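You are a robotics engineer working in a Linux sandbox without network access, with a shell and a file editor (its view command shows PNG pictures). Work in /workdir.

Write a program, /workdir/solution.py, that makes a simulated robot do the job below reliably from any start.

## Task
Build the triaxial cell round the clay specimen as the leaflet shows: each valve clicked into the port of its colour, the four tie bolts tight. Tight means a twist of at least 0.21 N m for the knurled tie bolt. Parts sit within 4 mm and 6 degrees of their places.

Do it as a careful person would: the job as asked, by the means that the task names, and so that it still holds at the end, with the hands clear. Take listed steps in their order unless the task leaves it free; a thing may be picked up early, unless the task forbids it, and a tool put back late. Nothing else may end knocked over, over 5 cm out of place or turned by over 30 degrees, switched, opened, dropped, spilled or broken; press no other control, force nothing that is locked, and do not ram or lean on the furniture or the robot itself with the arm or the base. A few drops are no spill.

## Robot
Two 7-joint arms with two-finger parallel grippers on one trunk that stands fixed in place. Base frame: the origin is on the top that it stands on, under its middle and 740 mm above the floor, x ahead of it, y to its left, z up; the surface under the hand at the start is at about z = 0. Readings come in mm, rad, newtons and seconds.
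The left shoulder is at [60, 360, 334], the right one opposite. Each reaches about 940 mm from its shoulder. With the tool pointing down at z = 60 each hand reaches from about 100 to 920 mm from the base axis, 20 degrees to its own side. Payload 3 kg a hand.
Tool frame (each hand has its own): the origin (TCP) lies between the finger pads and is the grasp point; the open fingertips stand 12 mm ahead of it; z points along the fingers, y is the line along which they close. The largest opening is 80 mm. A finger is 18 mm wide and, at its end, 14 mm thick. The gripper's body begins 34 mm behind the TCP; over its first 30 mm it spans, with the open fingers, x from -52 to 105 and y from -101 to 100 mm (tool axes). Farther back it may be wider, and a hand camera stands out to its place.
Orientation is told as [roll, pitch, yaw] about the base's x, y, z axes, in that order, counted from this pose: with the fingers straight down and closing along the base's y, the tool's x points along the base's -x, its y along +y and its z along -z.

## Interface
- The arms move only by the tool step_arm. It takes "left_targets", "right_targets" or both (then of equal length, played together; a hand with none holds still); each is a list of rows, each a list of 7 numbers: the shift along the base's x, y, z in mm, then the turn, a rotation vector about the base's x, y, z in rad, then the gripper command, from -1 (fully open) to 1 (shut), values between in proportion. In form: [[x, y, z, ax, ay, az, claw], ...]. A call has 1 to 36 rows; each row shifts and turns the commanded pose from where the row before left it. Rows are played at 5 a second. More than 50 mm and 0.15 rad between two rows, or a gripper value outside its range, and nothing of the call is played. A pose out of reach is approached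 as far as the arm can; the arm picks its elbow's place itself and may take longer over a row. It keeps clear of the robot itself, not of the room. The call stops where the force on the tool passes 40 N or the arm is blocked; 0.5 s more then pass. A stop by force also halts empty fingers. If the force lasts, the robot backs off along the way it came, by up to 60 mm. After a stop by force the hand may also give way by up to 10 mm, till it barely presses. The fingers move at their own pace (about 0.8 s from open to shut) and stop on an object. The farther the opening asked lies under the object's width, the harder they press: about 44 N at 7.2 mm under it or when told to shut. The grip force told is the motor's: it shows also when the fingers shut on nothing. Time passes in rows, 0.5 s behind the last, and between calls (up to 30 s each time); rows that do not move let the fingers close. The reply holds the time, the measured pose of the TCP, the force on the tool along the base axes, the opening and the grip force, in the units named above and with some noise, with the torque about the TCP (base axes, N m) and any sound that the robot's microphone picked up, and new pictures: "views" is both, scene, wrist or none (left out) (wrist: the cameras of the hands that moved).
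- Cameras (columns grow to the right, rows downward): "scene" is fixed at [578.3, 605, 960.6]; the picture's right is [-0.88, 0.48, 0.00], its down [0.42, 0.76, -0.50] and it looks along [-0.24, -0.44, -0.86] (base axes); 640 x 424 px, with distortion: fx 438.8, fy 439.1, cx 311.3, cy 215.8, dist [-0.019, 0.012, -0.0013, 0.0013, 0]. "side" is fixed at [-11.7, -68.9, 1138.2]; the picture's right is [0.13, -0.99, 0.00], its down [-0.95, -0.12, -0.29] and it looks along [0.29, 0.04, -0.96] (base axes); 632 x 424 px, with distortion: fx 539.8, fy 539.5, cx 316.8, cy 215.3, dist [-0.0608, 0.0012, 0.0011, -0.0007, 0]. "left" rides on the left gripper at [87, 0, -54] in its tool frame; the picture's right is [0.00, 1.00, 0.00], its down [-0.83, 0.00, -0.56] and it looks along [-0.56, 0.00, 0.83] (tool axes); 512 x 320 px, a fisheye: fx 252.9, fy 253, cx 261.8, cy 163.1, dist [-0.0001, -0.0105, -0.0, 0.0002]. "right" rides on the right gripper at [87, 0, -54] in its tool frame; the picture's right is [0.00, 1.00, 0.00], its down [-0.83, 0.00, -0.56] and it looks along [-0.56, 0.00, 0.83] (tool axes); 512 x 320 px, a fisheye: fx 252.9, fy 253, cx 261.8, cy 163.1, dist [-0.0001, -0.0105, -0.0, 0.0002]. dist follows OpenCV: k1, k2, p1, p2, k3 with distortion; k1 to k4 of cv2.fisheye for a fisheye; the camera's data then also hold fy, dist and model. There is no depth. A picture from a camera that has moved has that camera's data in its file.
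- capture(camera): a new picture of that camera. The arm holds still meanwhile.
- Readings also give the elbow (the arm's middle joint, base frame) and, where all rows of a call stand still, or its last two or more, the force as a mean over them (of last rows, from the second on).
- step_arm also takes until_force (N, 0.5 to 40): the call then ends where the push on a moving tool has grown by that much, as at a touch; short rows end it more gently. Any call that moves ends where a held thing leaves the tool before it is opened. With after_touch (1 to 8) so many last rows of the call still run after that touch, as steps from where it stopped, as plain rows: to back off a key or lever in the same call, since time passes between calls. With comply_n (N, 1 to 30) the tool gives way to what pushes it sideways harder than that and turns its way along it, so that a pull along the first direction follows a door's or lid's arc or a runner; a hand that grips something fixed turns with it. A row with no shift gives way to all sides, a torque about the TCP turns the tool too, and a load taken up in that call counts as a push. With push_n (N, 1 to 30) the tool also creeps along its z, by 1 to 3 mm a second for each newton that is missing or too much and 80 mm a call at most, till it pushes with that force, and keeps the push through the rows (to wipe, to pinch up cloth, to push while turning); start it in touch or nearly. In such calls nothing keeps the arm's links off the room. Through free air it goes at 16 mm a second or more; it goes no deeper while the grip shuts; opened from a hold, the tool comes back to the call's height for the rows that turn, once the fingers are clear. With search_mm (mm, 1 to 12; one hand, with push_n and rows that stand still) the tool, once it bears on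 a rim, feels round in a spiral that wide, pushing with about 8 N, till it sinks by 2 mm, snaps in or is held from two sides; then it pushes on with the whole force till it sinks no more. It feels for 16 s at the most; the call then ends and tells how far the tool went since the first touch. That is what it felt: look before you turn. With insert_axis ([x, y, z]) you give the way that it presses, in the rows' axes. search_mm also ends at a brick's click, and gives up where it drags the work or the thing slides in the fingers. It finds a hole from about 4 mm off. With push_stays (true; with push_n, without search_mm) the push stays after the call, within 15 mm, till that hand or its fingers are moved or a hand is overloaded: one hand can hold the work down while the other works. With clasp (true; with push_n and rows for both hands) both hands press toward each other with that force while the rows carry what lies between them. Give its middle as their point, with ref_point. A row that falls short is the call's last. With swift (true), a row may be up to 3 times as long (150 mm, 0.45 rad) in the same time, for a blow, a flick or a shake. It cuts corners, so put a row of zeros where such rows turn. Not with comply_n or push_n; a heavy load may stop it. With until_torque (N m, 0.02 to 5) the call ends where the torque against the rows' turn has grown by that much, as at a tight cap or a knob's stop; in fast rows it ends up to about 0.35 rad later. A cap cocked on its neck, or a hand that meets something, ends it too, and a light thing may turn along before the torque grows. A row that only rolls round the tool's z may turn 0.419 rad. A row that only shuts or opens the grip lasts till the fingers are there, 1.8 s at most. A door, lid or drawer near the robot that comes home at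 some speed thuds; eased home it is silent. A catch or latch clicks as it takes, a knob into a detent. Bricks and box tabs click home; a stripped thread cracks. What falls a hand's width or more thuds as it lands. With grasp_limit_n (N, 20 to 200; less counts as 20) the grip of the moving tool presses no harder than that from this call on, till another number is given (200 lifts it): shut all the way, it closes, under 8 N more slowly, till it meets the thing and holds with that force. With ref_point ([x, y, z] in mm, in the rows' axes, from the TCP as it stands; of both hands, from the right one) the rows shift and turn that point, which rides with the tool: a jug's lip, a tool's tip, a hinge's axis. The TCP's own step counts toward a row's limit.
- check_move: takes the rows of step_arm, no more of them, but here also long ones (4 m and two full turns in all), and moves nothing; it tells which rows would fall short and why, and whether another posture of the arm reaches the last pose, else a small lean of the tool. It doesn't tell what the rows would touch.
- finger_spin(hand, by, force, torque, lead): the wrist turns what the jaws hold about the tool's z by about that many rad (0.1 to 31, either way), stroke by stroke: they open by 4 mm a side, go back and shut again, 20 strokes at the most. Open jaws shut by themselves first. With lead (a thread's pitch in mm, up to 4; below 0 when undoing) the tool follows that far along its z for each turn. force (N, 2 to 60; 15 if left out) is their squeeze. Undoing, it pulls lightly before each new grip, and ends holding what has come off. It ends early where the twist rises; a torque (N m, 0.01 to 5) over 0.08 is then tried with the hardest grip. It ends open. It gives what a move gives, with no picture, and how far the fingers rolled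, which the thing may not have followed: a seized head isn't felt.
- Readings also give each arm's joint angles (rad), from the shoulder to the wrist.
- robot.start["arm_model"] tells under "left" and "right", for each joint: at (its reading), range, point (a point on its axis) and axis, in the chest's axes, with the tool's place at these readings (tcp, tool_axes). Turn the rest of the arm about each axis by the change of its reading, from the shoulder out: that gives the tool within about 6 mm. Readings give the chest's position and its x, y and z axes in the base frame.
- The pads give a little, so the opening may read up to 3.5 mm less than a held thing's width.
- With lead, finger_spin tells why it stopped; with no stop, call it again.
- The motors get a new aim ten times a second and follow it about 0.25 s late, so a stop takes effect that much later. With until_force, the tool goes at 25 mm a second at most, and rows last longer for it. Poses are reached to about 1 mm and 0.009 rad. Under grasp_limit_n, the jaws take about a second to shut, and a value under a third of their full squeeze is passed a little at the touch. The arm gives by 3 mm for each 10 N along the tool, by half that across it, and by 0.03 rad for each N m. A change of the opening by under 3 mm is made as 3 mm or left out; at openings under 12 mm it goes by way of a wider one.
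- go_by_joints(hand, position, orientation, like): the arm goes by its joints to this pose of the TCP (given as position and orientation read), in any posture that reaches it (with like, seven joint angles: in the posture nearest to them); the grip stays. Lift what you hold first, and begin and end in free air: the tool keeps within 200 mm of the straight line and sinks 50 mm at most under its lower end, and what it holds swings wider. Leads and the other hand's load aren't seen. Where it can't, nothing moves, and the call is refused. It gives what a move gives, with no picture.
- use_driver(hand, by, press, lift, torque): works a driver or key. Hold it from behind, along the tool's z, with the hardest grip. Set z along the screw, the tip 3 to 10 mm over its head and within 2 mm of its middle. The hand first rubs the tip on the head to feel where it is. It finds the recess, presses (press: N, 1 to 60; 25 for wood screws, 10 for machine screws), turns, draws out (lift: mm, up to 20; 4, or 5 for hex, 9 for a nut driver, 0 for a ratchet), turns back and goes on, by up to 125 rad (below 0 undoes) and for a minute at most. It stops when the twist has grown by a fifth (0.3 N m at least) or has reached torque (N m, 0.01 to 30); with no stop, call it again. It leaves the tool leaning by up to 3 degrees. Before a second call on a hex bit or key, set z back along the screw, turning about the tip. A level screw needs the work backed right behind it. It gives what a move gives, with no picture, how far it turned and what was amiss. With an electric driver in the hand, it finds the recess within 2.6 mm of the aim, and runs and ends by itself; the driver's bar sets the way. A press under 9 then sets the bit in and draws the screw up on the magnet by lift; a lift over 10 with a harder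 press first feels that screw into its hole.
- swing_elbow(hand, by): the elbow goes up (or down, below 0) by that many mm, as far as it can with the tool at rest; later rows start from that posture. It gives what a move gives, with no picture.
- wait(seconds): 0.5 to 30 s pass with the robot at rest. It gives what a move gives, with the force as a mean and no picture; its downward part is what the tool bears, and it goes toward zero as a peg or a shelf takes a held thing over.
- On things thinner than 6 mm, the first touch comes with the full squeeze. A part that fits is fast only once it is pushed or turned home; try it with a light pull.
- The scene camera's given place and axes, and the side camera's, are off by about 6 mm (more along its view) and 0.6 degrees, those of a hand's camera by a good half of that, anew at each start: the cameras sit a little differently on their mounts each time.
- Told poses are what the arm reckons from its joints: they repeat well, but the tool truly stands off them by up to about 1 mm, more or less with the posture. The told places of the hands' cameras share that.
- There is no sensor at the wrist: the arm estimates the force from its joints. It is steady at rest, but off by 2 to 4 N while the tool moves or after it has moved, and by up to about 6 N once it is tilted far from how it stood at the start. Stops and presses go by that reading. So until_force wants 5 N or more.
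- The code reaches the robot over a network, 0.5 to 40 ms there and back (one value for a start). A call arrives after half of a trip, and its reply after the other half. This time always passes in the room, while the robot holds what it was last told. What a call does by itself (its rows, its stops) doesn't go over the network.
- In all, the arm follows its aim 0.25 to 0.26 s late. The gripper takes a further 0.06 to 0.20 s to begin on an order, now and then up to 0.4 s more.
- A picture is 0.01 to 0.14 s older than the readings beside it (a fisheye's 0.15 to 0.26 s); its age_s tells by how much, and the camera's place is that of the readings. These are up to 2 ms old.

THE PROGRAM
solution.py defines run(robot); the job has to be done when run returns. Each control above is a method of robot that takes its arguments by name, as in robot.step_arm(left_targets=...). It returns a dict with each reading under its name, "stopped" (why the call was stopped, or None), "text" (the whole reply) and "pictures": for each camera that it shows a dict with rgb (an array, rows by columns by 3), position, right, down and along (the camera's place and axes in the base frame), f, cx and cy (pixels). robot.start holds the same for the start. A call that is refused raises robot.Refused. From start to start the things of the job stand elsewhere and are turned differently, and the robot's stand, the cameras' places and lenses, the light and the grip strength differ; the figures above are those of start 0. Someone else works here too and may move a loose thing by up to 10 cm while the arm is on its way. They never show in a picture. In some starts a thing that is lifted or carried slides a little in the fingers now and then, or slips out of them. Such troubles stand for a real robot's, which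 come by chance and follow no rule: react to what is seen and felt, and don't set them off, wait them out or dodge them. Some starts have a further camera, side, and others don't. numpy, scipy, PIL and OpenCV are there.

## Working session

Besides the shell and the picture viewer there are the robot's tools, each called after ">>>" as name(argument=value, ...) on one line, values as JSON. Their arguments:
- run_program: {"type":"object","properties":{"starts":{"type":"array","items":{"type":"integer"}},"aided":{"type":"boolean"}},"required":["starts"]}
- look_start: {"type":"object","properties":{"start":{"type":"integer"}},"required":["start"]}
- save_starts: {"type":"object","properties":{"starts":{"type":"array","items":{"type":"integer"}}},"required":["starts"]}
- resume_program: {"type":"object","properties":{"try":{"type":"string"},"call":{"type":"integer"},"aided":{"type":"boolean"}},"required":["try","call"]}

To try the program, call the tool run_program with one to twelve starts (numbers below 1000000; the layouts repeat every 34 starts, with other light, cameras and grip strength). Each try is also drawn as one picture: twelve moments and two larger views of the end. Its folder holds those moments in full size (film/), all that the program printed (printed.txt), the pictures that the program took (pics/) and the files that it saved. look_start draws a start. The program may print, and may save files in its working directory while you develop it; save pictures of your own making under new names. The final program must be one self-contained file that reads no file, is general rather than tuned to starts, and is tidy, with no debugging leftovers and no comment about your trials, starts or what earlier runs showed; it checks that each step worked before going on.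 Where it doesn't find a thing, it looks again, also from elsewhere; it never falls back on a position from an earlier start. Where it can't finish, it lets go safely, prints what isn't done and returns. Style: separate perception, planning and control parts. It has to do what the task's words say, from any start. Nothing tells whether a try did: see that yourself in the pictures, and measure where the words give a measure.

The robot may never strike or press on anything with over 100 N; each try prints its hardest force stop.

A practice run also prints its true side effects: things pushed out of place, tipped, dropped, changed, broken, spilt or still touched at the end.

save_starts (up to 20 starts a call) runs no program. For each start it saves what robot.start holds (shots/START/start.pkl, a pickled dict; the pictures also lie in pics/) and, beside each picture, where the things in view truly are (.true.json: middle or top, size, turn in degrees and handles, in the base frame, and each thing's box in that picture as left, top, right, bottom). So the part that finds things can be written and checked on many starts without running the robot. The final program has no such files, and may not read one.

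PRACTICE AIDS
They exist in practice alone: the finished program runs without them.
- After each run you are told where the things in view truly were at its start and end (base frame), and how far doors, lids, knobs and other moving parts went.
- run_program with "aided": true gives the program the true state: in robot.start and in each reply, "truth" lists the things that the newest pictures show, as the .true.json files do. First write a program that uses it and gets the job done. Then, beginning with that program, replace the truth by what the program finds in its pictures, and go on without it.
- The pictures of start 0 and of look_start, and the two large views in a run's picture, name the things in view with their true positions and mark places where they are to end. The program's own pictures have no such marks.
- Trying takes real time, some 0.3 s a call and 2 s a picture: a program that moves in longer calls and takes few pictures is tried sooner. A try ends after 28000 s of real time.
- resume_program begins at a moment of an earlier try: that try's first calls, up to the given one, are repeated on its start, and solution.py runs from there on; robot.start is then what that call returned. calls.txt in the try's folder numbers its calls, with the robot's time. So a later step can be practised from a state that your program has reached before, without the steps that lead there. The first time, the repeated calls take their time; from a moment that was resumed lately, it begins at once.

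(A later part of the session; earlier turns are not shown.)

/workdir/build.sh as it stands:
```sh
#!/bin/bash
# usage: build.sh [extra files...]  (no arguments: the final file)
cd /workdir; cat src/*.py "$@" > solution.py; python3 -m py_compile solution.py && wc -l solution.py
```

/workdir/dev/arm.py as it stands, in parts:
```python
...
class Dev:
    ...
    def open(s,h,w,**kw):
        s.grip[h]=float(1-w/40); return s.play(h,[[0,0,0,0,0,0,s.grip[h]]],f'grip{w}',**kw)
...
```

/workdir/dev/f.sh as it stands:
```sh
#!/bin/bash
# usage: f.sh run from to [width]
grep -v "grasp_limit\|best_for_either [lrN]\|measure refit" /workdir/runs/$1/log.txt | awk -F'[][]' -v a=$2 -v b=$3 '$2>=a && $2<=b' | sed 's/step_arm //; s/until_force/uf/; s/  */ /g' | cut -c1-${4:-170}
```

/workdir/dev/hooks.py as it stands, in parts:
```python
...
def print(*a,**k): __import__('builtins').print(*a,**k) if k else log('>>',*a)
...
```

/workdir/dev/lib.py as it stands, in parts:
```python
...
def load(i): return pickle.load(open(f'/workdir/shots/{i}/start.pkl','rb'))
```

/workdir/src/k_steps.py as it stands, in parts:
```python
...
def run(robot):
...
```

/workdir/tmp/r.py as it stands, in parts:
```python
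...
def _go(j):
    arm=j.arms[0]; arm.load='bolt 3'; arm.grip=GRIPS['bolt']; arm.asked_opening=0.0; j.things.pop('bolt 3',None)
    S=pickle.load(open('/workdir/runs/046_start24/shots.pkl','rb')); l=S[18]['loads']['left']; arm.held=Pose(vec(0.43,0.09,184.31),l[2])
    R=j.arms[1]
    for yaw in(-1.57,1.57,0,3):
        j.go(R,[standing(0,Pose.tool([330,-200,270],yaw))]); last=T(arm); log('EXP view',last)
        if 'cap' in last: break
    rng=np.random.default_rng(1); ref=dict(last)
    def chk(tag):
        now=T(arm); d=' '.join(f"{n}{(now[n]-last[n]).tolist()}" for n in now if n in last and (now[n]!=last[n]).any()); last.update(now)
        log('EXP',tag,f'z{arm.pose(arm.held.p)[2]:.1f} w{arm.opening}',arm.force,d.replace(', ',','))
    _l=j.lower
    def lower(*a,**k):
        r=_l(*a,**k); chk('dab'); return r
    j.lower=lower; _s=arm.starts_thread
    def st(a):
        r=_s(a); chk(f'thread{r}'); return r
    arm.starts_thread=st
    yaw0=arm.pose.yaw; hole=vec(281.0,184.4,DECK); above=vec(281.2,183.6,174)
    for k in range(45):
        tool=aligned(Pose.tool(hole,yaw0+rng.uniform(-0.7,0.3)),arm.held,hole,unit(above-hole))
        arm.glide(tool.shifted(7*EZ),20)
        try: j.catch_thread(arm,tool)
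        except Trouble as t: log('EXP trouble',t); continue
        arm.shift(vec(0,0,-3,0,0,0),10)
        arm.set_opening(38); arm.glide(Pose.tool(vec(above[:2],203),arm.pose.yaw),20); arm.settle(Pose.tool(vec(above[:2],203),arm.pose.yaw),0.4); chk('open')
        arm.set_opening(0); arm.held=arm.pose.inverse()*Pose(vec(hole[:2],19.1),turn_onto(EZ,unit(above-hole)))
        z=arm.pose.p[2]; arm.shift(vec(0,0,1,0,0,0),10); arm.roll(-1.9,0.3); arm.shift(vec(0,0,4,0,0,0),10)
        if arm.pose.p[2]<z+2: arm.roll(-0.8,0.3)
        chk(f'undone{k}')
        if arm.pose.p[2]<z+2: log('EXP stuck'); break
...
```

```bash
cd /workdir; dev/f.sh 055_start24 1100 1175 150 | grep -v "lower short" | sed "s/ Tz=[^ ]*//; s/ (left hand)//" | head -40
```

```text
[1103.4] EXP view {'base': array([266, 139]), 'spec': array([242, 135]), 'cap': array([242, 135])}
[1106.8] {} L p=[282.1, 183.8, 211.8] F=[0.0, 0.5, -1.7] w=27.7 g=41.9 left hand out of reach, approached as far as the arm can: row 14 (row 
[1107.5] {} L p=[282.6, 184.6, 212.4] F=[-4.8, -1.5, -1.3] w=27.7 g=41.9 left hand out of reach, approached as far as the arm can: row 1 (row
[1108.2] {} L p=[282.8, 185.2, 212.7] F=[-5.7, -1.9, -2.7] w=27.7 g=42.0 left hand out of reach, approached as far as the arm can: row 1 (row
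[1108.9] {} L p=[283.1, 185.4, 212.7] F=[-10.7, -4.7, -2.1] w=27.7 g=42.3 left hand out of reach, approached as far as the arm can: row 1 (ro
[1109.6] {} L p=[283.3, 185.7, 212.8] F=[-12.7, -7.3, -2.4] w=27.7 g=42.5 left hand out of reach, approached as far as the arm can: row 1 (ro
[1110.7] {'uf': 6.0} L p=[283.4, 186.0, 213.0] F=[0.1, 0.5, -1.6] w=27.7 g=42.3 @ 3: touch
[1110.7] EXP dab z28.8 w27.7 [ 0.1 0.5 -1.6] 
[1113.9] starts_thread False L p=[283.4, 186.2, 216.0] F=[0.6, 1.4, -1.8] w=27.7 g=41.6
[1113.9] EXP threadFalse z31.9 w27.7 [ 0.6 1.4 -1.8] 
[1117.8] {} L p=[283.3, 185.5, 216.1] F=[-0.6, 1.0, -1.2] w=27.7 g=42.1 left hand out of reach, approached as far as the arm can: row 13 (row
[1118.5] {} L p=[283.6, 186.2, 216.4] F=[-1.3, 0.2, -1.6] w=27.7 g=42.6 left hand out of reach, approached as far as the arm can: row 1 (row 1:
[1119.2] {} L p=[283.5, 186.7, 216.3] F=[-5.2, -1.5, -0.3] w=27.7 g=42.2 left hand out of reach, approached as far as the arm can: row 1 (row
[1119.9] {} L p=[283.9, 186.6, 216.4] F=[-8.7, -2.5, -2.0] w=27.7 g=41.9 left hand out of reach, approached as far as the arm can: row 1 (row
[1121.0] {'uf': 6.0} L p=[283.9, 186.8, 216.0] F=[-5.5, -0.7, -0.1] w=27.7 g=42.0 @ 3: touch
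[1121.0] EXP dab z32.0 w27.7 [-5.5 -0.7 -0.1] 
[1122.5] {} L p=[284.0, 187.3, 217.3] F=[-9.3, -3.4, -5.3] w=27.7 g=42.5 left hand out of reach, approached as far as the arm can: row 1 (row
[1123.2] {} L p=[284.1, 187.3, 217.4] F=[-9.3, -3.2, -5.2] w=27.7 g=41.8 left hand out of reach, approached as far as the arm can: row 1 (row
[1126.3] starts_thread False L p=[284.3, 187.4, 220.6] F=[-6.8, -0.5, -4.2] w=27.7 g=42.1
[1126.3] EXP threadFalse z36.7 w27.7 [-6.8 -0.5 -4.2] 
[1126.3] EXP trouble the left hand does not get there
[1137.8] {'uf': 6.0} L p=[280.6, 182.8, 206.0] F=[-0.1, 0.2, 1.1] w=27.7 g=42.1 @ 7: touch
[1137.8] EXP dab z21.7 w27.7 [-0.1 0.2 1.1] 
[1141.0] starts_thread False L p=[280.9, 183.1, 209.0] F=[0.9, 0.2, -1.7] w=27.6 g=41.7
[1141.0] EXP threadFalse z24.7 w27.6 [ 0.9 0.2 -1.7] base[1,-1] cap[1,0]
[1146.8] {'uf': 6.0} L p=[281.3, 183.8, 202.2] F=[0.7, 1.0, -0.8] w=27.6 g=42.3 
[1146.8] EXP dab z17.9 w27.6 [ 0.7 1. -0.8] 
[1150.0] starts_thread True L p=[280.7, 184.4, 200.6] F=[1.5, -1.1, -11.5] w=27.6 g=42.3
[1150.0] EXP threadTrue z16.3 w27.6 [ 1.5 -1.1 -11.5] 
[1150.0] dab in at [ 0.51 -0.23 -0. ]
[1165.3] {} L p=[282.3, 185.2, 203.7] F=[0.7, -0.4, -0.1] w=37.6 g=0.0 left hand out of reach, approached as far as the arm can: row 24 (row 
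[1166.0] {} L p=[282.9, 185.8, 203.4] F=[0.1, -0.2, -0.2] w=37.6 g=0.1 left hand out of reach, approached as far as the arm can: row 1 (row 1
[1166.7] {} L p=[283.6, 186.3, 203.5] F=[0.4, -0.4, 0.5] w=37.6 g=0.0 left hand out of reach, approached as far as the arm can: row 1 (row 1:
[1166.7] EXP open z19.2 w37.6 [ 0.4 -0.4 0.5] 
[1169.1] {} L p=[282.1, 183.5, 203.4] F=[-7.5, -8.2, -0.2] w=27.9 g=42.0 left hand out of reach, approached as far as the arm can: row 1 (row
[1170.7] {} L p=[282.6, 184.2, 203.5] F=[-7.6, -11.0, -11.8] w=27.9 g=41.5 left hand out of reach, approached as far as the arm can: row 1 (r
[1170.7] EXP undone1 z19.2 w27.9 [ -7.6 -11. -11.8] base[0,1] spec[1,1] cap[0,1]
[1170.7] EXP stuck
[1170.7] real 135 cpu 1
```

```bash
cd /workdir; sed -i 's/yaw0=arm.pose.yaw;/yaw0=arm.pose.yaw+np.pi;/; s/,203),arm.pose.yaw)/,203),arm.pose.yaw+np.pi)/g; s/for yaw in(-1.57,1.57,0,3)/for yaw in(1.57,0,3)/' tmp/r.py; ./build.sh dev/hooks.py tmp/x.py tmp/r.py
```

```text
2895 solution.py
```

>>> resume_program(try="046_start24", call=783, aided=true)

```text
start 24: the program ran to its end; ended at 1999 s after 1017 calls; force stops 1, the hardest at 40 N; side effects: wj bolt1 is still touched; picture: runs/056_start24/film.png
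truly, at the start (base frame, mm): cell base middle [267.0, 140.0, 22.0], turned 97.0 degrees; porous stone middle [233.0, 386.0, 20.0], turned -71.0 degrees; porous stone middle [255.0, 319.0, 20.0], turned -71.0 degrees; clay specimen middle [433.0, 1.0, 38.0], turned -29.0 degrees; specimen top cap middle [377.0, 289.0, 11.0], turned 118.0 degrees; seal ring middle [202.0, 476.0, 20.0], turned -71.0 degrees; clear chamber middle [412.0, 615.0, 70.0], turned -45.0 degrees; top plate middle [460.0, 135.0, 23.0], turned 95.0 degrees; loading piston middle [215.0, -231.0, 64.0], turned -98.0 degrees; piston anvil middle [307.0, -140.0, 11.0], turned 55.0 degrees; red valve middle [483.0, -91.0, 9.0], turned 23.0 degrees; blue valve middle [494.0, -172.0, 9.0], turned 78.0 degrees; green valve middle [350.0, -84.0, 9.0], turned -50.0 degrees; yellow valve middle [147.0, -31.0, 9.0], turned 159.0 degrees; knurled tie bolt middle [264.0, -238.0, 102.0], turned -98.0 degrees; knurled tie bolt middle [314.0, -245.0, 102.0], turned -98.0 degrees
truly, at the end (base frame, mm): cell base middle [267.0, 137.0, 22.0], turned 98.0 degrees; porous stone middle [244.0, 131.0, 130.0], turned 73.0 degrees; clay specimen middle [244.0, 132.0, 88.0], turned -29.0 degrees; specimen top cap middle [244.0, 131.0, 143.0], turned 68.0 degrees; seal ring middle [244.0, 134.0, 25.0], turned -128.0 degrees; clear chamber middle [244.0, 133.0, 97.0], turned -87.0 degrees; top plate middle [244.0, 133.0, 184.0], turned 98.0 degrees; loading piston middle [215.0, -231.0, 64.0], turned -98.0 degrees; piston anvil middle [307.0, -140.0, 11.0], turned 55.0 degrees; red valve middle [342.0, 90.0, 35.0], turned 169.0 degrees; blue valve middle [337.0, 127.0, 35.0], turned 104.0 degrees; green valve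 middle [332.0, 165.0, 35.0], turned 165.0 degrees; yellow valve middle [327.0, 203.0, 35.0], turned 150.0 degrees; knurled tie bolt middle [264.0, -238.0, 102.0], turned -98.0 degrees; knurled tie bolt middle [282.0, 183.0, 119.0], turned 63.0 degrees; knurled tie bolt middle [293.0, 96.0, 114.0], turned -123.0 degrees
```

```bash
cd /workdir; L=runs/056_start24/log.txt; grep -E "EXP view|EXP trouble|stuck|Error" $L | cut -c1-150 | head; echo dabs $(grep -c "EXP dab" $L) captures $(grep -c threadTrue $L) false $(grep -c threadFalse $L) limits $(grep -c "limit at" $L); grep -E "EXP" $L | grep -E "(cap|spec)\[" | sed 's/  */ /g; s/EXP //' | cut -c1-110 | head -40
```

```text
[1098.4] EXP view {'base': array([266, 139]), 'spec': array([242, 135]), 'cap': array([242, 135])}
dabs 52 captures 45 false 6 limits 1
[1103.7] dab z18.5 w27.6 [-5.6 1.7 3.4] base[1,-1] cap[1,0]
[1153.1] dab z18.5 w27.0 [-0.6 1.6 3.2] spec[1,0]
[1209.0] dab z19.9 w27.3 [ 1.9 0.3 -3.4] spec[-1,0] cap[0,-1]
[1216.0] open z19.5 w38.2 [ 0.9 0.2 -0.3] spec[1,0]
[1224.5] dab z19.6 w27.6 [ 3.5 -0.6 -4.7] spec[-1,0]
[1227.7] threadTrue z19.3 w27.6 [ -4. 0.8 -12.9] spec[1,0]
[1244.2] dab z19.6 w27.3 [ 2.8 1.6 -1.3] spec[-1,0]
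[1253.0] open z18.1 w38.1 [ 1. 1.4 -0.2] cap[0,1]
[1262.1] dab z19.6 w27.0 [1.9 1.6 0.9] base[1,0] spec[0,-1] cap[0,-1]
[1265.2] threadTrue z19.2 w27.0 [-7.5 6.3 -4.6] spec[1,0]
[1292.3] dab z19.4 w27.0 [ 3.1 1. -1.6] base[-1,0] spec[-1,0]
[1308.6] dab z21.1 w27.0 [-0.6 1.2 -1.2] base[1,-1] spec[1,-1] cap[0,-2]
[1311.7] threadFalse z24.1 w27.0 [ 1.6 0.9 -2.2] spec[0,-1] cap[1,0]
[1340.5] threadTrue z19.1 w27.0 [ -5.1 -0.2 -12.2] spec[1,0]
[1350.0] undone11 z22.6 w27.0 [ 1.1 0.4 -2.3] spec[-1,0]
[1512.3] dab z19.4 w27.0 [0.1 0.8 0.5] spec[0,1]
[1528.0] dab z19.6 w27.4 [ 2.1 -1.6 -6.4] spec[1,-1]
[1552.8] threadTrue z18.8 w27.0 [ 8.3 1.8 -18.1] base[0,1] spec[-1,1]
[1566.4] dab z19.3 w27.0 [2.8 2.5 1.1] base[0,-1] spec[0,-1]
[1602.4] dab z19.5 w27.0 [-1.2 -0.2 -2.3] spec[1,0]
[1650.1] dab z19.2 w27.0 [ 0.6 0.3 -2.9] base[0,1] spec[-1,1]
[1662.8] undone26 z24.0 w27.0 [-0.3 0.7 -1.2] base[0,-1] spec[1,-1]
[1668.1] dab z19.5 w27.0 [ 0.5 0.8 -2.1] spec[-1,0]
[1687.4] dab z19.5 w27.0 [ 0.9 1. -3.3] spec[1,0]
[1726.9] dab z19.3 w27.0 [1.5 2.6 0.3] spec[-1,0]
[1849.9] undone36 z23.0 w27.0 [-0.6 3. -2.8] cap[-1,0]
[1853.9] dab z19.1 w27.0 [-1.6 6.6 2.3] spec[1,0] cap[1,-1]
```

```bash
cd /workdir; python3 - <<'E'
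import pickle
for run,a,b in(('046_start24',9,22),('036_start24',84,92),('038_start7',99,108)):
  S=pickle.load(open(f'runs/{run}/shots.pkl','rb')); print(run)
  for i in list(range(a,b))[::1]:
    s=S[i]; T=s['truth'] or []
    if run[:3]=='046' and 10<i<17: continue
    print(' ',i,s['state']['clock'],[(int(t['centre'][0]),int(t['centre'][1]),int(t['yaw'])) for t in T if (t['name'].startswith('knur') and 110<t['centre'][2]<120)],[(t['name'].split()[-1],int(t['centre'][0]),int(t['centre'][1]),int(t['yaw'])) for t in T if t['name'] in('specimen top cap','clay specimen','cell base')])
E
```

```text
046_start24
  9 997.4 [(292, 97, -122), (194, 174, 49)] [('base', 267, 139, 97), ('specimen', 242, 135, -29)]
  10 1021.6 [] [('base', 267, 139, 97), ('specimen', 242, 135, -29), ('cap', 242, 135, 73)]
  17 1074.0 [] [('base', 267, 139, 97), ('specimen', 242, 135, -29), ('cap', 242, 135, 73)]
  18 1076.8 [] [('base', 267, 139, 97), ('specimen', 242, 135, -29), ('cap', 242, 135, 73)]
  19 1112.2 [(281, 184, -45)] [('base', 267, 138, 97), ('specimen', 245, 133, -30), ('cap', 246, 132, 70)]
  20 1124.7 [(281, 184, -45)] [('base', 267, 138, 97), ('specimen', 245, 133, -30), ('cap', 246, 132, 70)]
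  21 1128.2 [(281, 184, -45)] [('base', 267, 138, 97), ('specimen', 245, 133, -30), ('cap', 246, 132, 70)]
036_start24
  84 814.0 [] [('base', 267, 140, 97), ('specimen', 243, 137, -29), ('cap', 242, 138, 72)]
  85 825.1 [] [('base', 267, 140, 97), ('specimen', 243, 137, -29), ('cap', 242, 138, 72)]
  86 828.6 [] [('base', 267, 140, 97), ('specimen', 243, 137, -29), ('cap', 242, 138, 72)]
  87 869.6 [] [('base', 267, 140, 97), ('specimen', 243, 136, -29), ('cap', 244, 135, 69)]
  88 882.4 [] [('base', 267, 140, 97), ('specimen', 243, 136, -29), ('cap', 244, 135, 69)]
  89 887.2 [] [('base', 267, 140, 97), ('specimen', 243, 136, -29), ('cap', 244, 135, 69)]
  90 936.4 [] [('base', 266, 139, 98), ('specimen', 242, 135, -28), ('cap', 243, 134, 69)]
  91 950.9 [] [('base', 266, 139, 98), ('specimen', 242, 135, -28), ('cap', 243, 134, 69)]
038_start7
  99 937.8 [] [('base', 408, 158, -77), ('specimen', 433, 164, 176), ('cap', 431, 165, 115)]
  100 948.9 [] [('base', 408, 158, -77), ('specimen', 433, 164, 176), ('cap', 431, 165, 115)]
  101 951.7 [] [('base', 408, 158, -77), ('specimen', 433, 164, 176), ('cap', 431, 165, 115)]
  102 994.9 [] [('base', 408, 159, -77), ('specimen', 433, 167, 176), ('cap', 431, 168, 113)]
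  103 1006.7 [] [('base', 408, 159, -77), ('specimen', 433, 167, 176), ('cap', 431, 168, 113)]
  104 1009.5 [] [('base', 408, 159, -77), ('specimen', 433, 167, 176), ('cap', 431, 168, 113)]
  105 1058.2 [] [('base', 409, 160, -77), ('specimen', 434, 169, 177), ('cap', 431, 170, 114)]
  106 1061.7 [] [('base', 409, 160, -77), ('specimen', 434, 169, 177), ('cap', 431, 170, 114)]
  107 1108.0 [] [('base', 408, 159, -77), ('specimen', 433, 168, 176), ('cap', 431, 169, 114)]
```

```bash
cd /workdir && ls && wc -l src/*.py && cat build.sh && cat tmp/x.py && cat dev/sum.sh dev/f.sh
```

```text
__pycache__
build.sh
dev
pics
runs
shots
solution.py
src
start0
tmp
    18 src/a_head.py
   145 src/b_geom.py
    57 src/c_parts.py
   171 src/d1_view.py
   167 src/d2_looks.py
   191 src/d3_find.py
    79 src/d4_stock.py
   169 src/e_kin.py
   283 src/f_plan.py
   357 src/g_moves.py
   213 src/h_ctrl.py
   430 src/j_job.py
   424 src/k_steps.py
  2704 total
#!/bin/bash
# usage: build.sh [extra files...]  (no arguments: the final file)
cd /workdir; cat src/*.py "$@" > solution.py; python3 -m py_compile solution.py && wc -l solution.py
traced(Workshop,'calibrate',lambda s,f,arm:f"{arm.hand} q{f.quality:.2f} {f.pose.p} {np.degrees(f.pose.yaw):.2f} {arm.eye.correction.p} {np.degrees(rotvec_of(arm.eye.correction.R))}")
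traced(Workshop,'reach_for',lambda s,r,n,f,a: f"{n} {f.__name__} {r[1].hand} cost {r[1].cost:.1f} own {r[1].option.cost:.1f} park {r[1].parked[0]} able {[a.hand for a in s.able]}")
traced(Workshop,'laying_plan',lambda s,p,a: f"{p.hand} cost {p.cost:.1f} at {p.option.way[0].p}")
for n in('fit_valve','set_aside','stack','hand_over','insert_bolt','run_down','draw_tight','fit_piston','fit_anvil','seek','recover','shove'): traced(Builder,n)
traced(Builder,'draw_tight',lambda s,r,*a,**k:f'angle {r:.2f} z {s.things[a[0]].p[2]:.1f} '+str([(t['centre'],t['yaw']) for t in s.rig.reply.get('truth') or [] if t['name'].startswith('knur')]))
traced(Builder,'lower',lambda s,r,arm,tool,*a,**k:f'short {r:.1f} end off {(arm.pose(arm.held.p)-tool(arm.held.p)).round(1)} end {arm.pose(arm.held.p).round(1)}')
traced(Builder,'dab',lambda s,r,*a,**k:f'in at {r}')
traced(Arm,'starts_thread',lambda s,r,*a:f'{r} {state(s)}')
traced(Arm,'wind',lambda a,r,*x:f'{r[0]:.2f} {r[1]} '+str([(t['centre'][2],t['yaw']) for t in a.rig.reply.get('truth') or [] if t['name'].startswith('knur')]))
traced(Builder,'press',lambda s,r,arm,tool,*a:f'{r} {state(arm)} short {arm.pose.p[2]-tool.p[2]:.1f}')
traced(Builder,'inspect',lambda s,r,n,view,*a:f'{n} ok')
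traced(Builder,'gauge',lambda s,r,arm,*a:f'{r:.1f} held {arm.held.p}')
#!/bin/bash
for d in /workdir/runs/$1_start${2:-*}; do echo "--- $(basename $d) $(grep -E '\] real' $d/log.txt)"; grep -E '>> |Error|Budget' $d/log.txt | sed 's/; the commanded pose.*//; s/Trouble: //; s/ >> / /' | cut -c1-${W:-130} | head -${N:-14}; done
#!/bin/bash
# usage: f.sh run from to [width]
grep -v "grasp_limit\|best_for_either [lrN]\|measure refit" /workdir/runs/$1/log.txt | awk -F'[][]' -v a=$2 -v b=$3 '$2>=a && $2<=b' | sed 's/step_arm //; s/until_force/uf/; s/  */ /g' | cut -c1-${4:-170}
```

```bash
cd /workdir && cat src/k_steps.py
```

```text
# Where each stacked part's underside comes to rest, and the height that it must clear to get there.
SEATS = {"ring": (22.0, 44), "stone 1": (44.0, 44), "specimen": (50.4, 50.4), "stone 2": (126.4, 126.4),
         "cap": (132.8, 132.8), "chamber": (27.0, 154), "plate": (161.0, 167)}
PLATE_TOP = SEATS["plate"][0] + PLATE_FACE
BUSH_TOP = 207.0
VALVE_SEAT = 12.0
THREAD_START, NEARLY_HOME, THREAD_END = 19.3, 12.7, 11.5
LEAD = 1.25 / (2 * np.pi)
FIRST_TURN, LAST_PULL, AT_ONCE = 1.2, 0.7, 0.6
PISTON_SEAT = 148.5
ANVIL_SOCKET = 11.5
PATIENCE = 6000.0


class Builder(Workshop):
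    """The steps of the leaflet."""

    def __init__(self, robot):
        super().__init__(robot)
        self.snug = set()
        self.attempt = 0

    # ---- setting a part on the cell ----

    def refit(self, view, name):
        """The pose of a part of the cell, brought up to date if there is a view."""
        if view:
            self.locate(view, self.landmark)
            if self.landmark == "plate":
                base = measure([self.of(view, "base")], "base", self.things["base"], vec(1, 1, 0, 0, 0, 0.01), reach=3)
                if base.quality > 0.7 and base.seen > 60:
                    self.things["base"] = base.pose
        return self.things[name]

    def seat_on(self, name, height, point=(0, 0, 0)):
        """A seat is a function from a view, or None, to a point and the direction up from it."""
        return lambda view: (vec(self.refit(view, name)(point)[:2], height), EZ)

    def setting_plan(self, arm, name, held, seat, depth):
        """A plan for setting a held part on its seat, from well above what lies depth above that; or None."""
        beneath = [part for part in ["base"] + self.fitted if kind_of(part) not in ("valve", "bolt")]
        yaw = self.things["base"].yaw if name == "plate" else None
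        options = setting_options(held, seat(None)[0], depth + 35, yaw, FIRST_TURN if name in BOLTS else 0.0)
        return self.best_plan([arm], options, beneath + [name], GRIPS[kind_of(name)].width)

    def fetch(self, name, seat, depth):
        """Gets a part into a hand that has room to set it on its seat; returns that arm."""
        grip = GRIPS[kind_of(name)]
        holds = {arm: arm.held if arm.load == name and arm.grip.use == "fit" else
                 Pose.tool([0, grip.offset, grip.height]).inverse() for arm in self.arms}
        self.able = [arm for arm in self.arms if self.setting_plan(arm, name, holds[arm], seat, depth)] or self.arms
        return self.take(name)

    def bring(self, arm, seat, depth):
        """Carries the load to above its seat, and returns the tool pose that sets it there."""
        for _ in range(3):
            plan = self.setting_plan(arm, arm.load, arm.held, seat, depth)
            if plan is None:
                raise Trouble(f"the {arm.hand} hand has no room to fit the {arm.load}")
            self.enter(plan)
            tool = self.aim(arm, plan.option.way[-2], seat)
            change = plan.option.way[-2].twist_to(tool)
            if norm(change[:3]) < 12 and norm(change[3:]) < 0.2:
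                return tool
        raise Trouble(f"the {arm.load} does not come to its place")

    def aim(self, arm, tool, seat):
        """Corrects a tool pose for setting the load on its seat, by a picture of both."""
        view = self.rig.look(arm)
        self.check_load(arm, view)
        point, axis = seat(view)
        return aligned(tool, arm.held, point, axis, self.things["base"].yaw if arm.load == "plate" else None)

    def hover(self, arm, seat, depth):
        """Brings the load to just above what lies depth above its seat; returns the seated tool pose."""
        first = self.bring(arm, seat, depth)
        self.approach(arm, first, first.R @ arm.held.axis, depth + 8)
        tool = self.aim(arm, first, seat)
        if norm(tool.p - first.p) > 12:
            raise Trouble(f"the {arm.load} or its place has moved")
        return tool

    def dab(self, arm, tool, sink, pivot=0.0, proof=None):
        """Dabs round an opening with the load's end until that sinks in; returns how far off it went in.

        At the tool pose the end is thought to be level with the opening's rim.  Once in, it sinks
        freely by sink.  With a pivot, the load is not shifted but swung about a point that far up it.
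        A proof is a test of being in, for where the rim's height is in doubt.
        """
        end, axes = tool(arm.held.p), axes_at(tool, arm.held)
        spread = vec(0.7 + norm(arm.held.p) / 250, 1.2 if pivot else 0.7) * (1 + self.attempt / 3)
        rim, touches, up = -0.5, [], axes[2]
        for _ in range(25):
            offset = likeliest_spot([t[:2] for t in touches if t[2] > rim - sink / 2], spread) @ axes[:2]
            trial = swung(tool, end + pivot * up, end, offset) if pivot else tool.shifted(offset)
            above = trial.shifted((rim + (3 if touches else 6.5)) * up)
            if pivot:
                arm.glide(above, 40)
            arm.settle(above, 0.5, pivot)
            self.lower(arm, trial.shifted((rim - sink - 1) * up), along=pivot)
            touch = axes @ (arm.pose(arm.held.p) - end)
            sunk = touch[2] < rim - sink / 2
            if ((sunk or not touches) and proof()) if proof else sunk:
                return touch[:2] @ axes[:2]
            rim = max(rim, touch[2])
            touches.append(touch)
            arm.glide(arm.pose.shifted((rim + 3 - dot(arm.pose(arm.held.p) - end, up)) * up), 20)
        raise Trouble(f"the {arm.load} does not find its way in")

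    def thread(self, arm, seat, depth, sink):
        """Feeds the load's end into an opening that lies depth above its seat; returns the seated tool pose."""
        tool = self.hover(arm, seat, depth)
        return tool.shifted(self.dab(arm, tool.shifted(depth * tool.R @ arm.held.axis), sink))

    def gauge(self, arm, tool, doubt):
        """Learns by a touch how far a rod hangs out of the fingers; returns by how much more than was thought.

        At the tool pose its end is thought, to within doubt, to rest on a face.
        """
        arm.glide(tool.shifted(doubt * EZ), 30)
        more = self.lower(arm, tool, 7, beyond=doubt) + 0.5
        if more < 2 - doubt:
            raise Trouble(f"the {arm.load} meets nothing beside its hole")
        arm.held = arm.held.shifted(-more * arm.held.axis)
        arm.glide(arm.pose.shifted(4 * EZ), 20)
        return more

    def start_rod(self, arm, seat, depth, sink):
        """Starts a long rod into its hole in the plate and stands it straight; returns the seated tool pose.

        Where its end goes in tells how it hangs in the fingers.
        """
        tool = self.hover(arm, seat, depth + 6)
        point, up, closing = tool(arm.held.p), tool.R @ arm.held.axis, tool.R[:, 1]
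        inward = heading(bearing(self.things["plate"].p - point))
        tool = tool.shifted(self.gauge(arm, tool.shifted(depth * up + 11 * inward), 14) * up)
        offset = 0.8 * self.dab(arm, tool.shifted(depth * up), sink)
        aside = closing * dot(offset, closing)
        arm.held = tool.inverse() * swung(tool * arm.held, tool.p, point, aside - offset)
        tool = aligned(tool, arm.held, point + aside, up)
        arm.settle(tool.shifted(dot(arm.pose.p - tool.p, up) * up))
        return tool

    def press(self, arm, tool, most, is_home):
        """Pushes the load down by short steps until it is home or the push has grown by most; tells which."""
        unloaded = arm.force[2]
        for _ in range(14):
            if is_home() or arm.force[2] - unloaded > most or arm.shift(vec(0.6 * (tool.p - arm.pose.p)[:2], -1.8, 0, 0, 0), 10):
                break
        return is_home()

    def release(self, arm, height):
        """Lets go of a part that is fitted at that height."""
        name, pose = arm.load, self.let_go(arm)
        self.things[name] = Pose.flat(vec(pose.p[:2], height), pose.yaw)
        self.fitted.append(name)
        self.leave(arm)

    def inspect(self, name, arm, allowed):
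        """Makes sure that a part sits on the cell's axis; if not, it counts as not fitted.

        The first look is taken by the arm that has just set it there, if there is one.
        """
        view = arm and self.rig.look(arm)
        for yaw in (0.0, 2.1, None):
            if view:
                if name != "plate":
                    self.refit(view, name)
                fit = measure_around([self.of(view, name)], name, self.things[name])
                if fit.quality > look_of(name).least - 0.05:
                    break
            if yaw is None:
                self.fitted.remove(name)
                self.lost[name] = self.things[name]
                raise Trouble(f"the {name} is not on the cell")
            view = self.view_from(self.things[name].p, 260, yaw)
        self.things[name] = fit.pose
        marks = BOLT_HOLES if name == "plate" else np.zeros((1, 3))
        off = cdist(fit.pose(marks)[:, :2], self.things["base"](marks)[:, :2]).min(1).max()
        if off > min(allowed + 0.5 * self.attempt, 3.5):
            self.fitted.remove(name)
            raise Trouble(f"the {name} sits {off:.1f} mm off")

    # ---- the steps ----

    def fit_valve(self, name):
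        if name in self.fitted:
            return
        seat, depth = self.seat_on("base", VALVE_SEAT, PORTS[VALVES.index(name)]), DECK + 0.6 - VALVE_SEAT
        arm = self.fetch(name, seat, depth)
        self.rig.sounds.clear()
        tool = self.thread(arm, seat, depth, 2.9)
        if not self.press(arm, tool, 29, lambda: any("snap" in sound for sound in self.rig.sounds)):
            raise Trouble(f"the {name} does not click")
        self.release(arm, VALVE_SEAT)

    def fit_valves(self):
        """Fits the valves, each time the one that is easiest to grasp."""
        failures = {name: 0 for name in VALVES if name not in self.fitted}
        while failures:
            costs = {name: self.cost_of(name, self.things[name], arms=self.arms) for name in failures if name in self.things}
            name = min(failures, key=lambda name: 100 * failures[name] + min(costs.get(name, 50), 50))
            try:
                self.persist(self.fit_valve, name, attempts=3)
                del failures[name]
            except Trouble:
                failures[name] += 1
                self.empty_hands()
                if failures[name] == 3:
                    raise

    def stack(self, name):
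        arm = None
        if name not in self.fitted:
            height, clears = SEATS[name]
            let_go_at = SPIGOT_TOP + 0.7 if name == "ring" else height
            seat = self.seat_on("chamber" if name == "plate" else "base", let_go_at)
            arm = self.fetch(name, seat, clears - let_go_at)
            tool = self.hover(arm, seat, clears - let_go_at)
            for level in sorted({clears - let_go_at + 3.5, 12 if name == "chamber" else 3.5}, reverse=True):
                if self.lower(arm, tool.shifted(level * EZ), 8 if level > 4 else 6, speed=25 if name == "chamber" else 8) > 3:
                    raise Trouble(f"something is in the way of the {name}")
                arm.settle(tool.shifted(level * EZ), 0.5)
            if self.lower(arm, tool, beyond=0 if name == "ring" else 1.5) > 2.5:
                raise Trouble(f"the {name} does not go down to its seat")
            self.release(arm, height)
        self.inspect(name, arm, 3.0 if name == "ring" else 2.0)

    def bolt_seat(self, name):
        """The line from a bolt's threaded hole in the base through the plate's hole above it."""
        def seat(view):
            above = self.refit(view, "plate")(BOLT_HOLES + PLATE_FACE * EZ)
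            thread = self.things["base"](BOLT_HOLES[BOLTS.index(name)] + THREAD_START * EZ)
            return thread, unit(above[norm(above - thread).argmin()] - thread)
        return seat

    def catch_thread(self, arm, tool):
        """Feels for the base's hole with a bolt that runs through the plate, and starts it in the thread.

        At the tool pose its end is thought to be level with the deck.
        """
        def is_fast():
            return arm.holds and arm.starts_thread(FIRST_TURN)

        try:
            self.dab(arm, tool, DECK - THREAD_START - 0.3, PLATE_TOP - 5 - DECK, is_fast)
        except Trouble:
            if not is_fast():
                raise

    def insert_bolt(self, name):
        """Feeds a bolt through the plate and starts it in its thread."""
        if name in self.fitted:
            return
        seat, depth = self.bolt_seat(name), PLATE_TOP - THREAD_START
        arm = self.fetch(name, seat, depth + 6)
        tool = self.start_rod(arm, seat, depth, 8.0)
        up = tool.R @ arm.held.axis
        for height in np.linspace(depth - 10, 10, 4)[1:]:
            if self.lower(arm, tool.shifted(height * up), 10, speed=25, along=depth - height) > 3:
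                raise Trouble(f"the {name} sticks in the plate")
        self.catch_thread(arm, tool.shifted((DECK - THREAD_START) * up))
        arm.way_out = WayOut(arm.pose.p + HOVER * EZ, EZ)
        self.release(arm, THREAD_START - FIRST_TURN * LEAD)

    def head_of(self, name, view=None):
        """Where a bolt in the cell is to be gripped."""
        foot, up = self.bolt_seat(name)(view)
        return vec((foot + up * (PLATE_TOP - THREAD_START))[:2], self.things[name].p[2] + GRIPS["bolt"].height)

    def sink(self, name, by):
        """Notes that a bolt has gone down by that much."""
        bolt = self.things[name]
        self.things[name] = bolt.shifted(-min(by, bolt.p[2] - THREAD_END) * EZ)

    def strokes(self, name, angles):
        """Grips a bolt's head again and again; yields the arm and the angle that it may turn by each time."""
        grip, head = GRIPS["bolt"], self.head_of(name)
        plan = self.best_plan(self.arms, winding_options(head, angles), [name])
        if plan is None:
            raise Trouble(f"no hand has room to turn the {name}")
        arm = self.enter(plan)
        aimed = plan.option.way[-2].shifted(self.head_of(name, self.rig.look(arm)) - head)

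        def tool():
            return Pose(vec(aimed.p[:2], self.things[name].p[2] + grip.height), aimed.R)

        self.approach(arm, tool(), guarded=22)
        arm.way_out = WayOut(plan.option.way[-1].p, EZ)
        for _ in range(int(7 * np.pi / plan.option.note.angle) + 9):
            self.grasp(arm, name, Pose(tool().p - grip.height * EZ), grip)
            arm.load = None
            yield arm, plan.option.note.angle
            arm.set_opening(grip.release)
            arm.roll(-arm.rolled_since(aimed))
            arm.settle(tool())
        raise Trouble(f"the {name} turns and turns without getting tight")

    def take_hand_off(self, arm):
        arm.set_opening(arm.grip.release)
        self.leave(arm)

    def run_down(self, name):
        """Screws a bolt nearly home."""
        for arm, stroke in self.strokes(name, (4.4, 3.2, 2.0, 1.2)):
            to_go = (self.things[name].p[2] - NEARLY_HOME) / LEAD
            stroke = np.clip(to_go, 0.3, stroke)
            arm.shift(vec(0, 0, -0.7, 0, 0, 0), 10)
            if arm.roll(stroke):
                raise Trouble(f"the {name} does not turn")
            self.sink(name, stroke * LEAD)
            if to_go - stroke < 0.3:
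                return self.take_hand_off(arm)

    def draw_tight(self, name):
        """Turns a bolt until it resists two new grips at once, so that the fingers slip on it.

        That takes well over the twist asked for.  Returns the angle that it turned without resisting.
        """
        given, firm = 0.0, 0
        for arm, stroke in self.strokes(name, (2.0, 1.2) if name in self.snug else (3.8, 2.6, 2.0, 1.2)):
            turned, resisted = arm.wind(stroke - LAST_PULL, 0.12)
            if resisted:
                arm.roll(LAST_PULL, 0.12)
            self.sink(name, turned * LEAD)
            given, firm = given + turned, firm + 1 if resisted and turned < AT_ONCE else 0
            if firm == 2:
                self.snug.add(name)
                self.take_hand_off(arm)
                return given

    def tighten(self):
        """Runs the bolts down and draws them tight crosswise, round by round, until none gives any more."""
        for name in BOLTS:
            self.persist(self.run_down, name, attempts=4)
        for _ in range(5):
            if max([self.persist(self.draw_tight, name, attempts=4) for name in BOLTS]) < 2 * AT_ONCE:
                return
        print("The bolts still gave a little in the last round.")

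    def fit_piston(self, name):
        """Pushes the piston through the bush, in which it rubs, down into the cap's recess."""
        if name in self.fitted:
            return
        seat, depth = self.seat_on("plate", PISTON_SEAT), BUSH_TOP - PISTON_SEAT
        arm = self.fetch(name, seat, depth + 6)
        tool = self.start_rod(arm, seat, depth, 5.0)
        for height in (38, 20, 9):
            if arm.shift(vec(arm.way_to(tool.shifted(height * EZ), depth - height - 20), 0, 0, 0), 15):
                raise Trouble("the piston sticks in the bush")
        self.lower(arm, tool, 6, beyond=6, speed=5)
        for _ in range(2):
            if arm.pose.p[2] > tool.p[2] + 1:
                arm.stir(2.0, arm.pose.p[2] - tool.p[2])
        if arm.pose.p[2] > tool.p[2] + 3:
            raise Trouble("the piston does not reach the cap's recess")
        self.release(arm, (arm.pose * arm.held).p[2])

    def fit_anvil(self, name):
        arm = None
        if name not in self.fitted:
            height = self.things["piston"].p[2] + TURNED["piston"][0][2] - ANVIL_SOCKET
            seat = self.seat_on("plate", height)
            arm = self.fetch(name, seat, ANVIL_SOCKET)
            tool = self.thread(arm, seat, ANVIL_SOCKET, 5.5)
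            self.press(arm, tool, 12, lambda: arm.pose.p[2] < tool.p[2] + 1.8)
            if arm.pose.p[2] > tool.p[2] + 3:
                raise Trouble("the anvil does not go down on the piston")
            self.release(arm, height)
        self.inspect(name, arm, 3.0)

    # ---- the whole ----

    def persist(self, step, *arguments, attempts=6):
        """Does a step; after a trouble it puts things right and tries again."""
        for self.attempt in range(attempts):
            try:
                if self.attempt:
                    self.recover()
                return step(*arguments)
            except Trouble as trouble:
                print(f"Trouble: {trouble}.")
                if self.attempt == attempts - 1 or self.rig.reply["clock"] > PATIENCE:
                    raise

    def empty_hands(self):
        """Gets the hands out of the work, and puts down on the table what they hold."""
        self.lost.clear()
        self.recover()
        for arm in self.arms:
            if arm.load:
                self.set_aside(arm)

    def stand_back(self):
        self.empty_hands()
        for arm in self.arms:
            self.park(arm)

    def steps(self):
        """The leaflet's steps in their order, each with its title."""
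        def tried(step, *arguments):
            return lambda: self.persist(step, *arguments)

        return [("finding the parts", tried(self.get_bearings)), ("valves", self.fit_valves),
                *[(name, tried(self.stack, name)) for name in SEATS],
                *[(name, tried(self.insert_bolt, name)) for name in BOLTS], ("tightening", self.tighten),
                ("piston", tried(self.fit_piston, "piston")), ("anvil", tried(self.fit_anvil, "anvil"))]


def run(robot):
    job = Builder(robot)
    steps = job.steps()
    try:
        while steps:
            steps[0][1]()
            steps.pop(0)
        print("The cell is built.")
    except Exception as error:
        print(f"Stopped: {error}. Not done:", ", ".join(title for title, _ in steps))
    try:
        job.persist(job.stand_back, attempts=3)
    except Trouble:
        print("The arms could not be taken back to their places of rest.")
```

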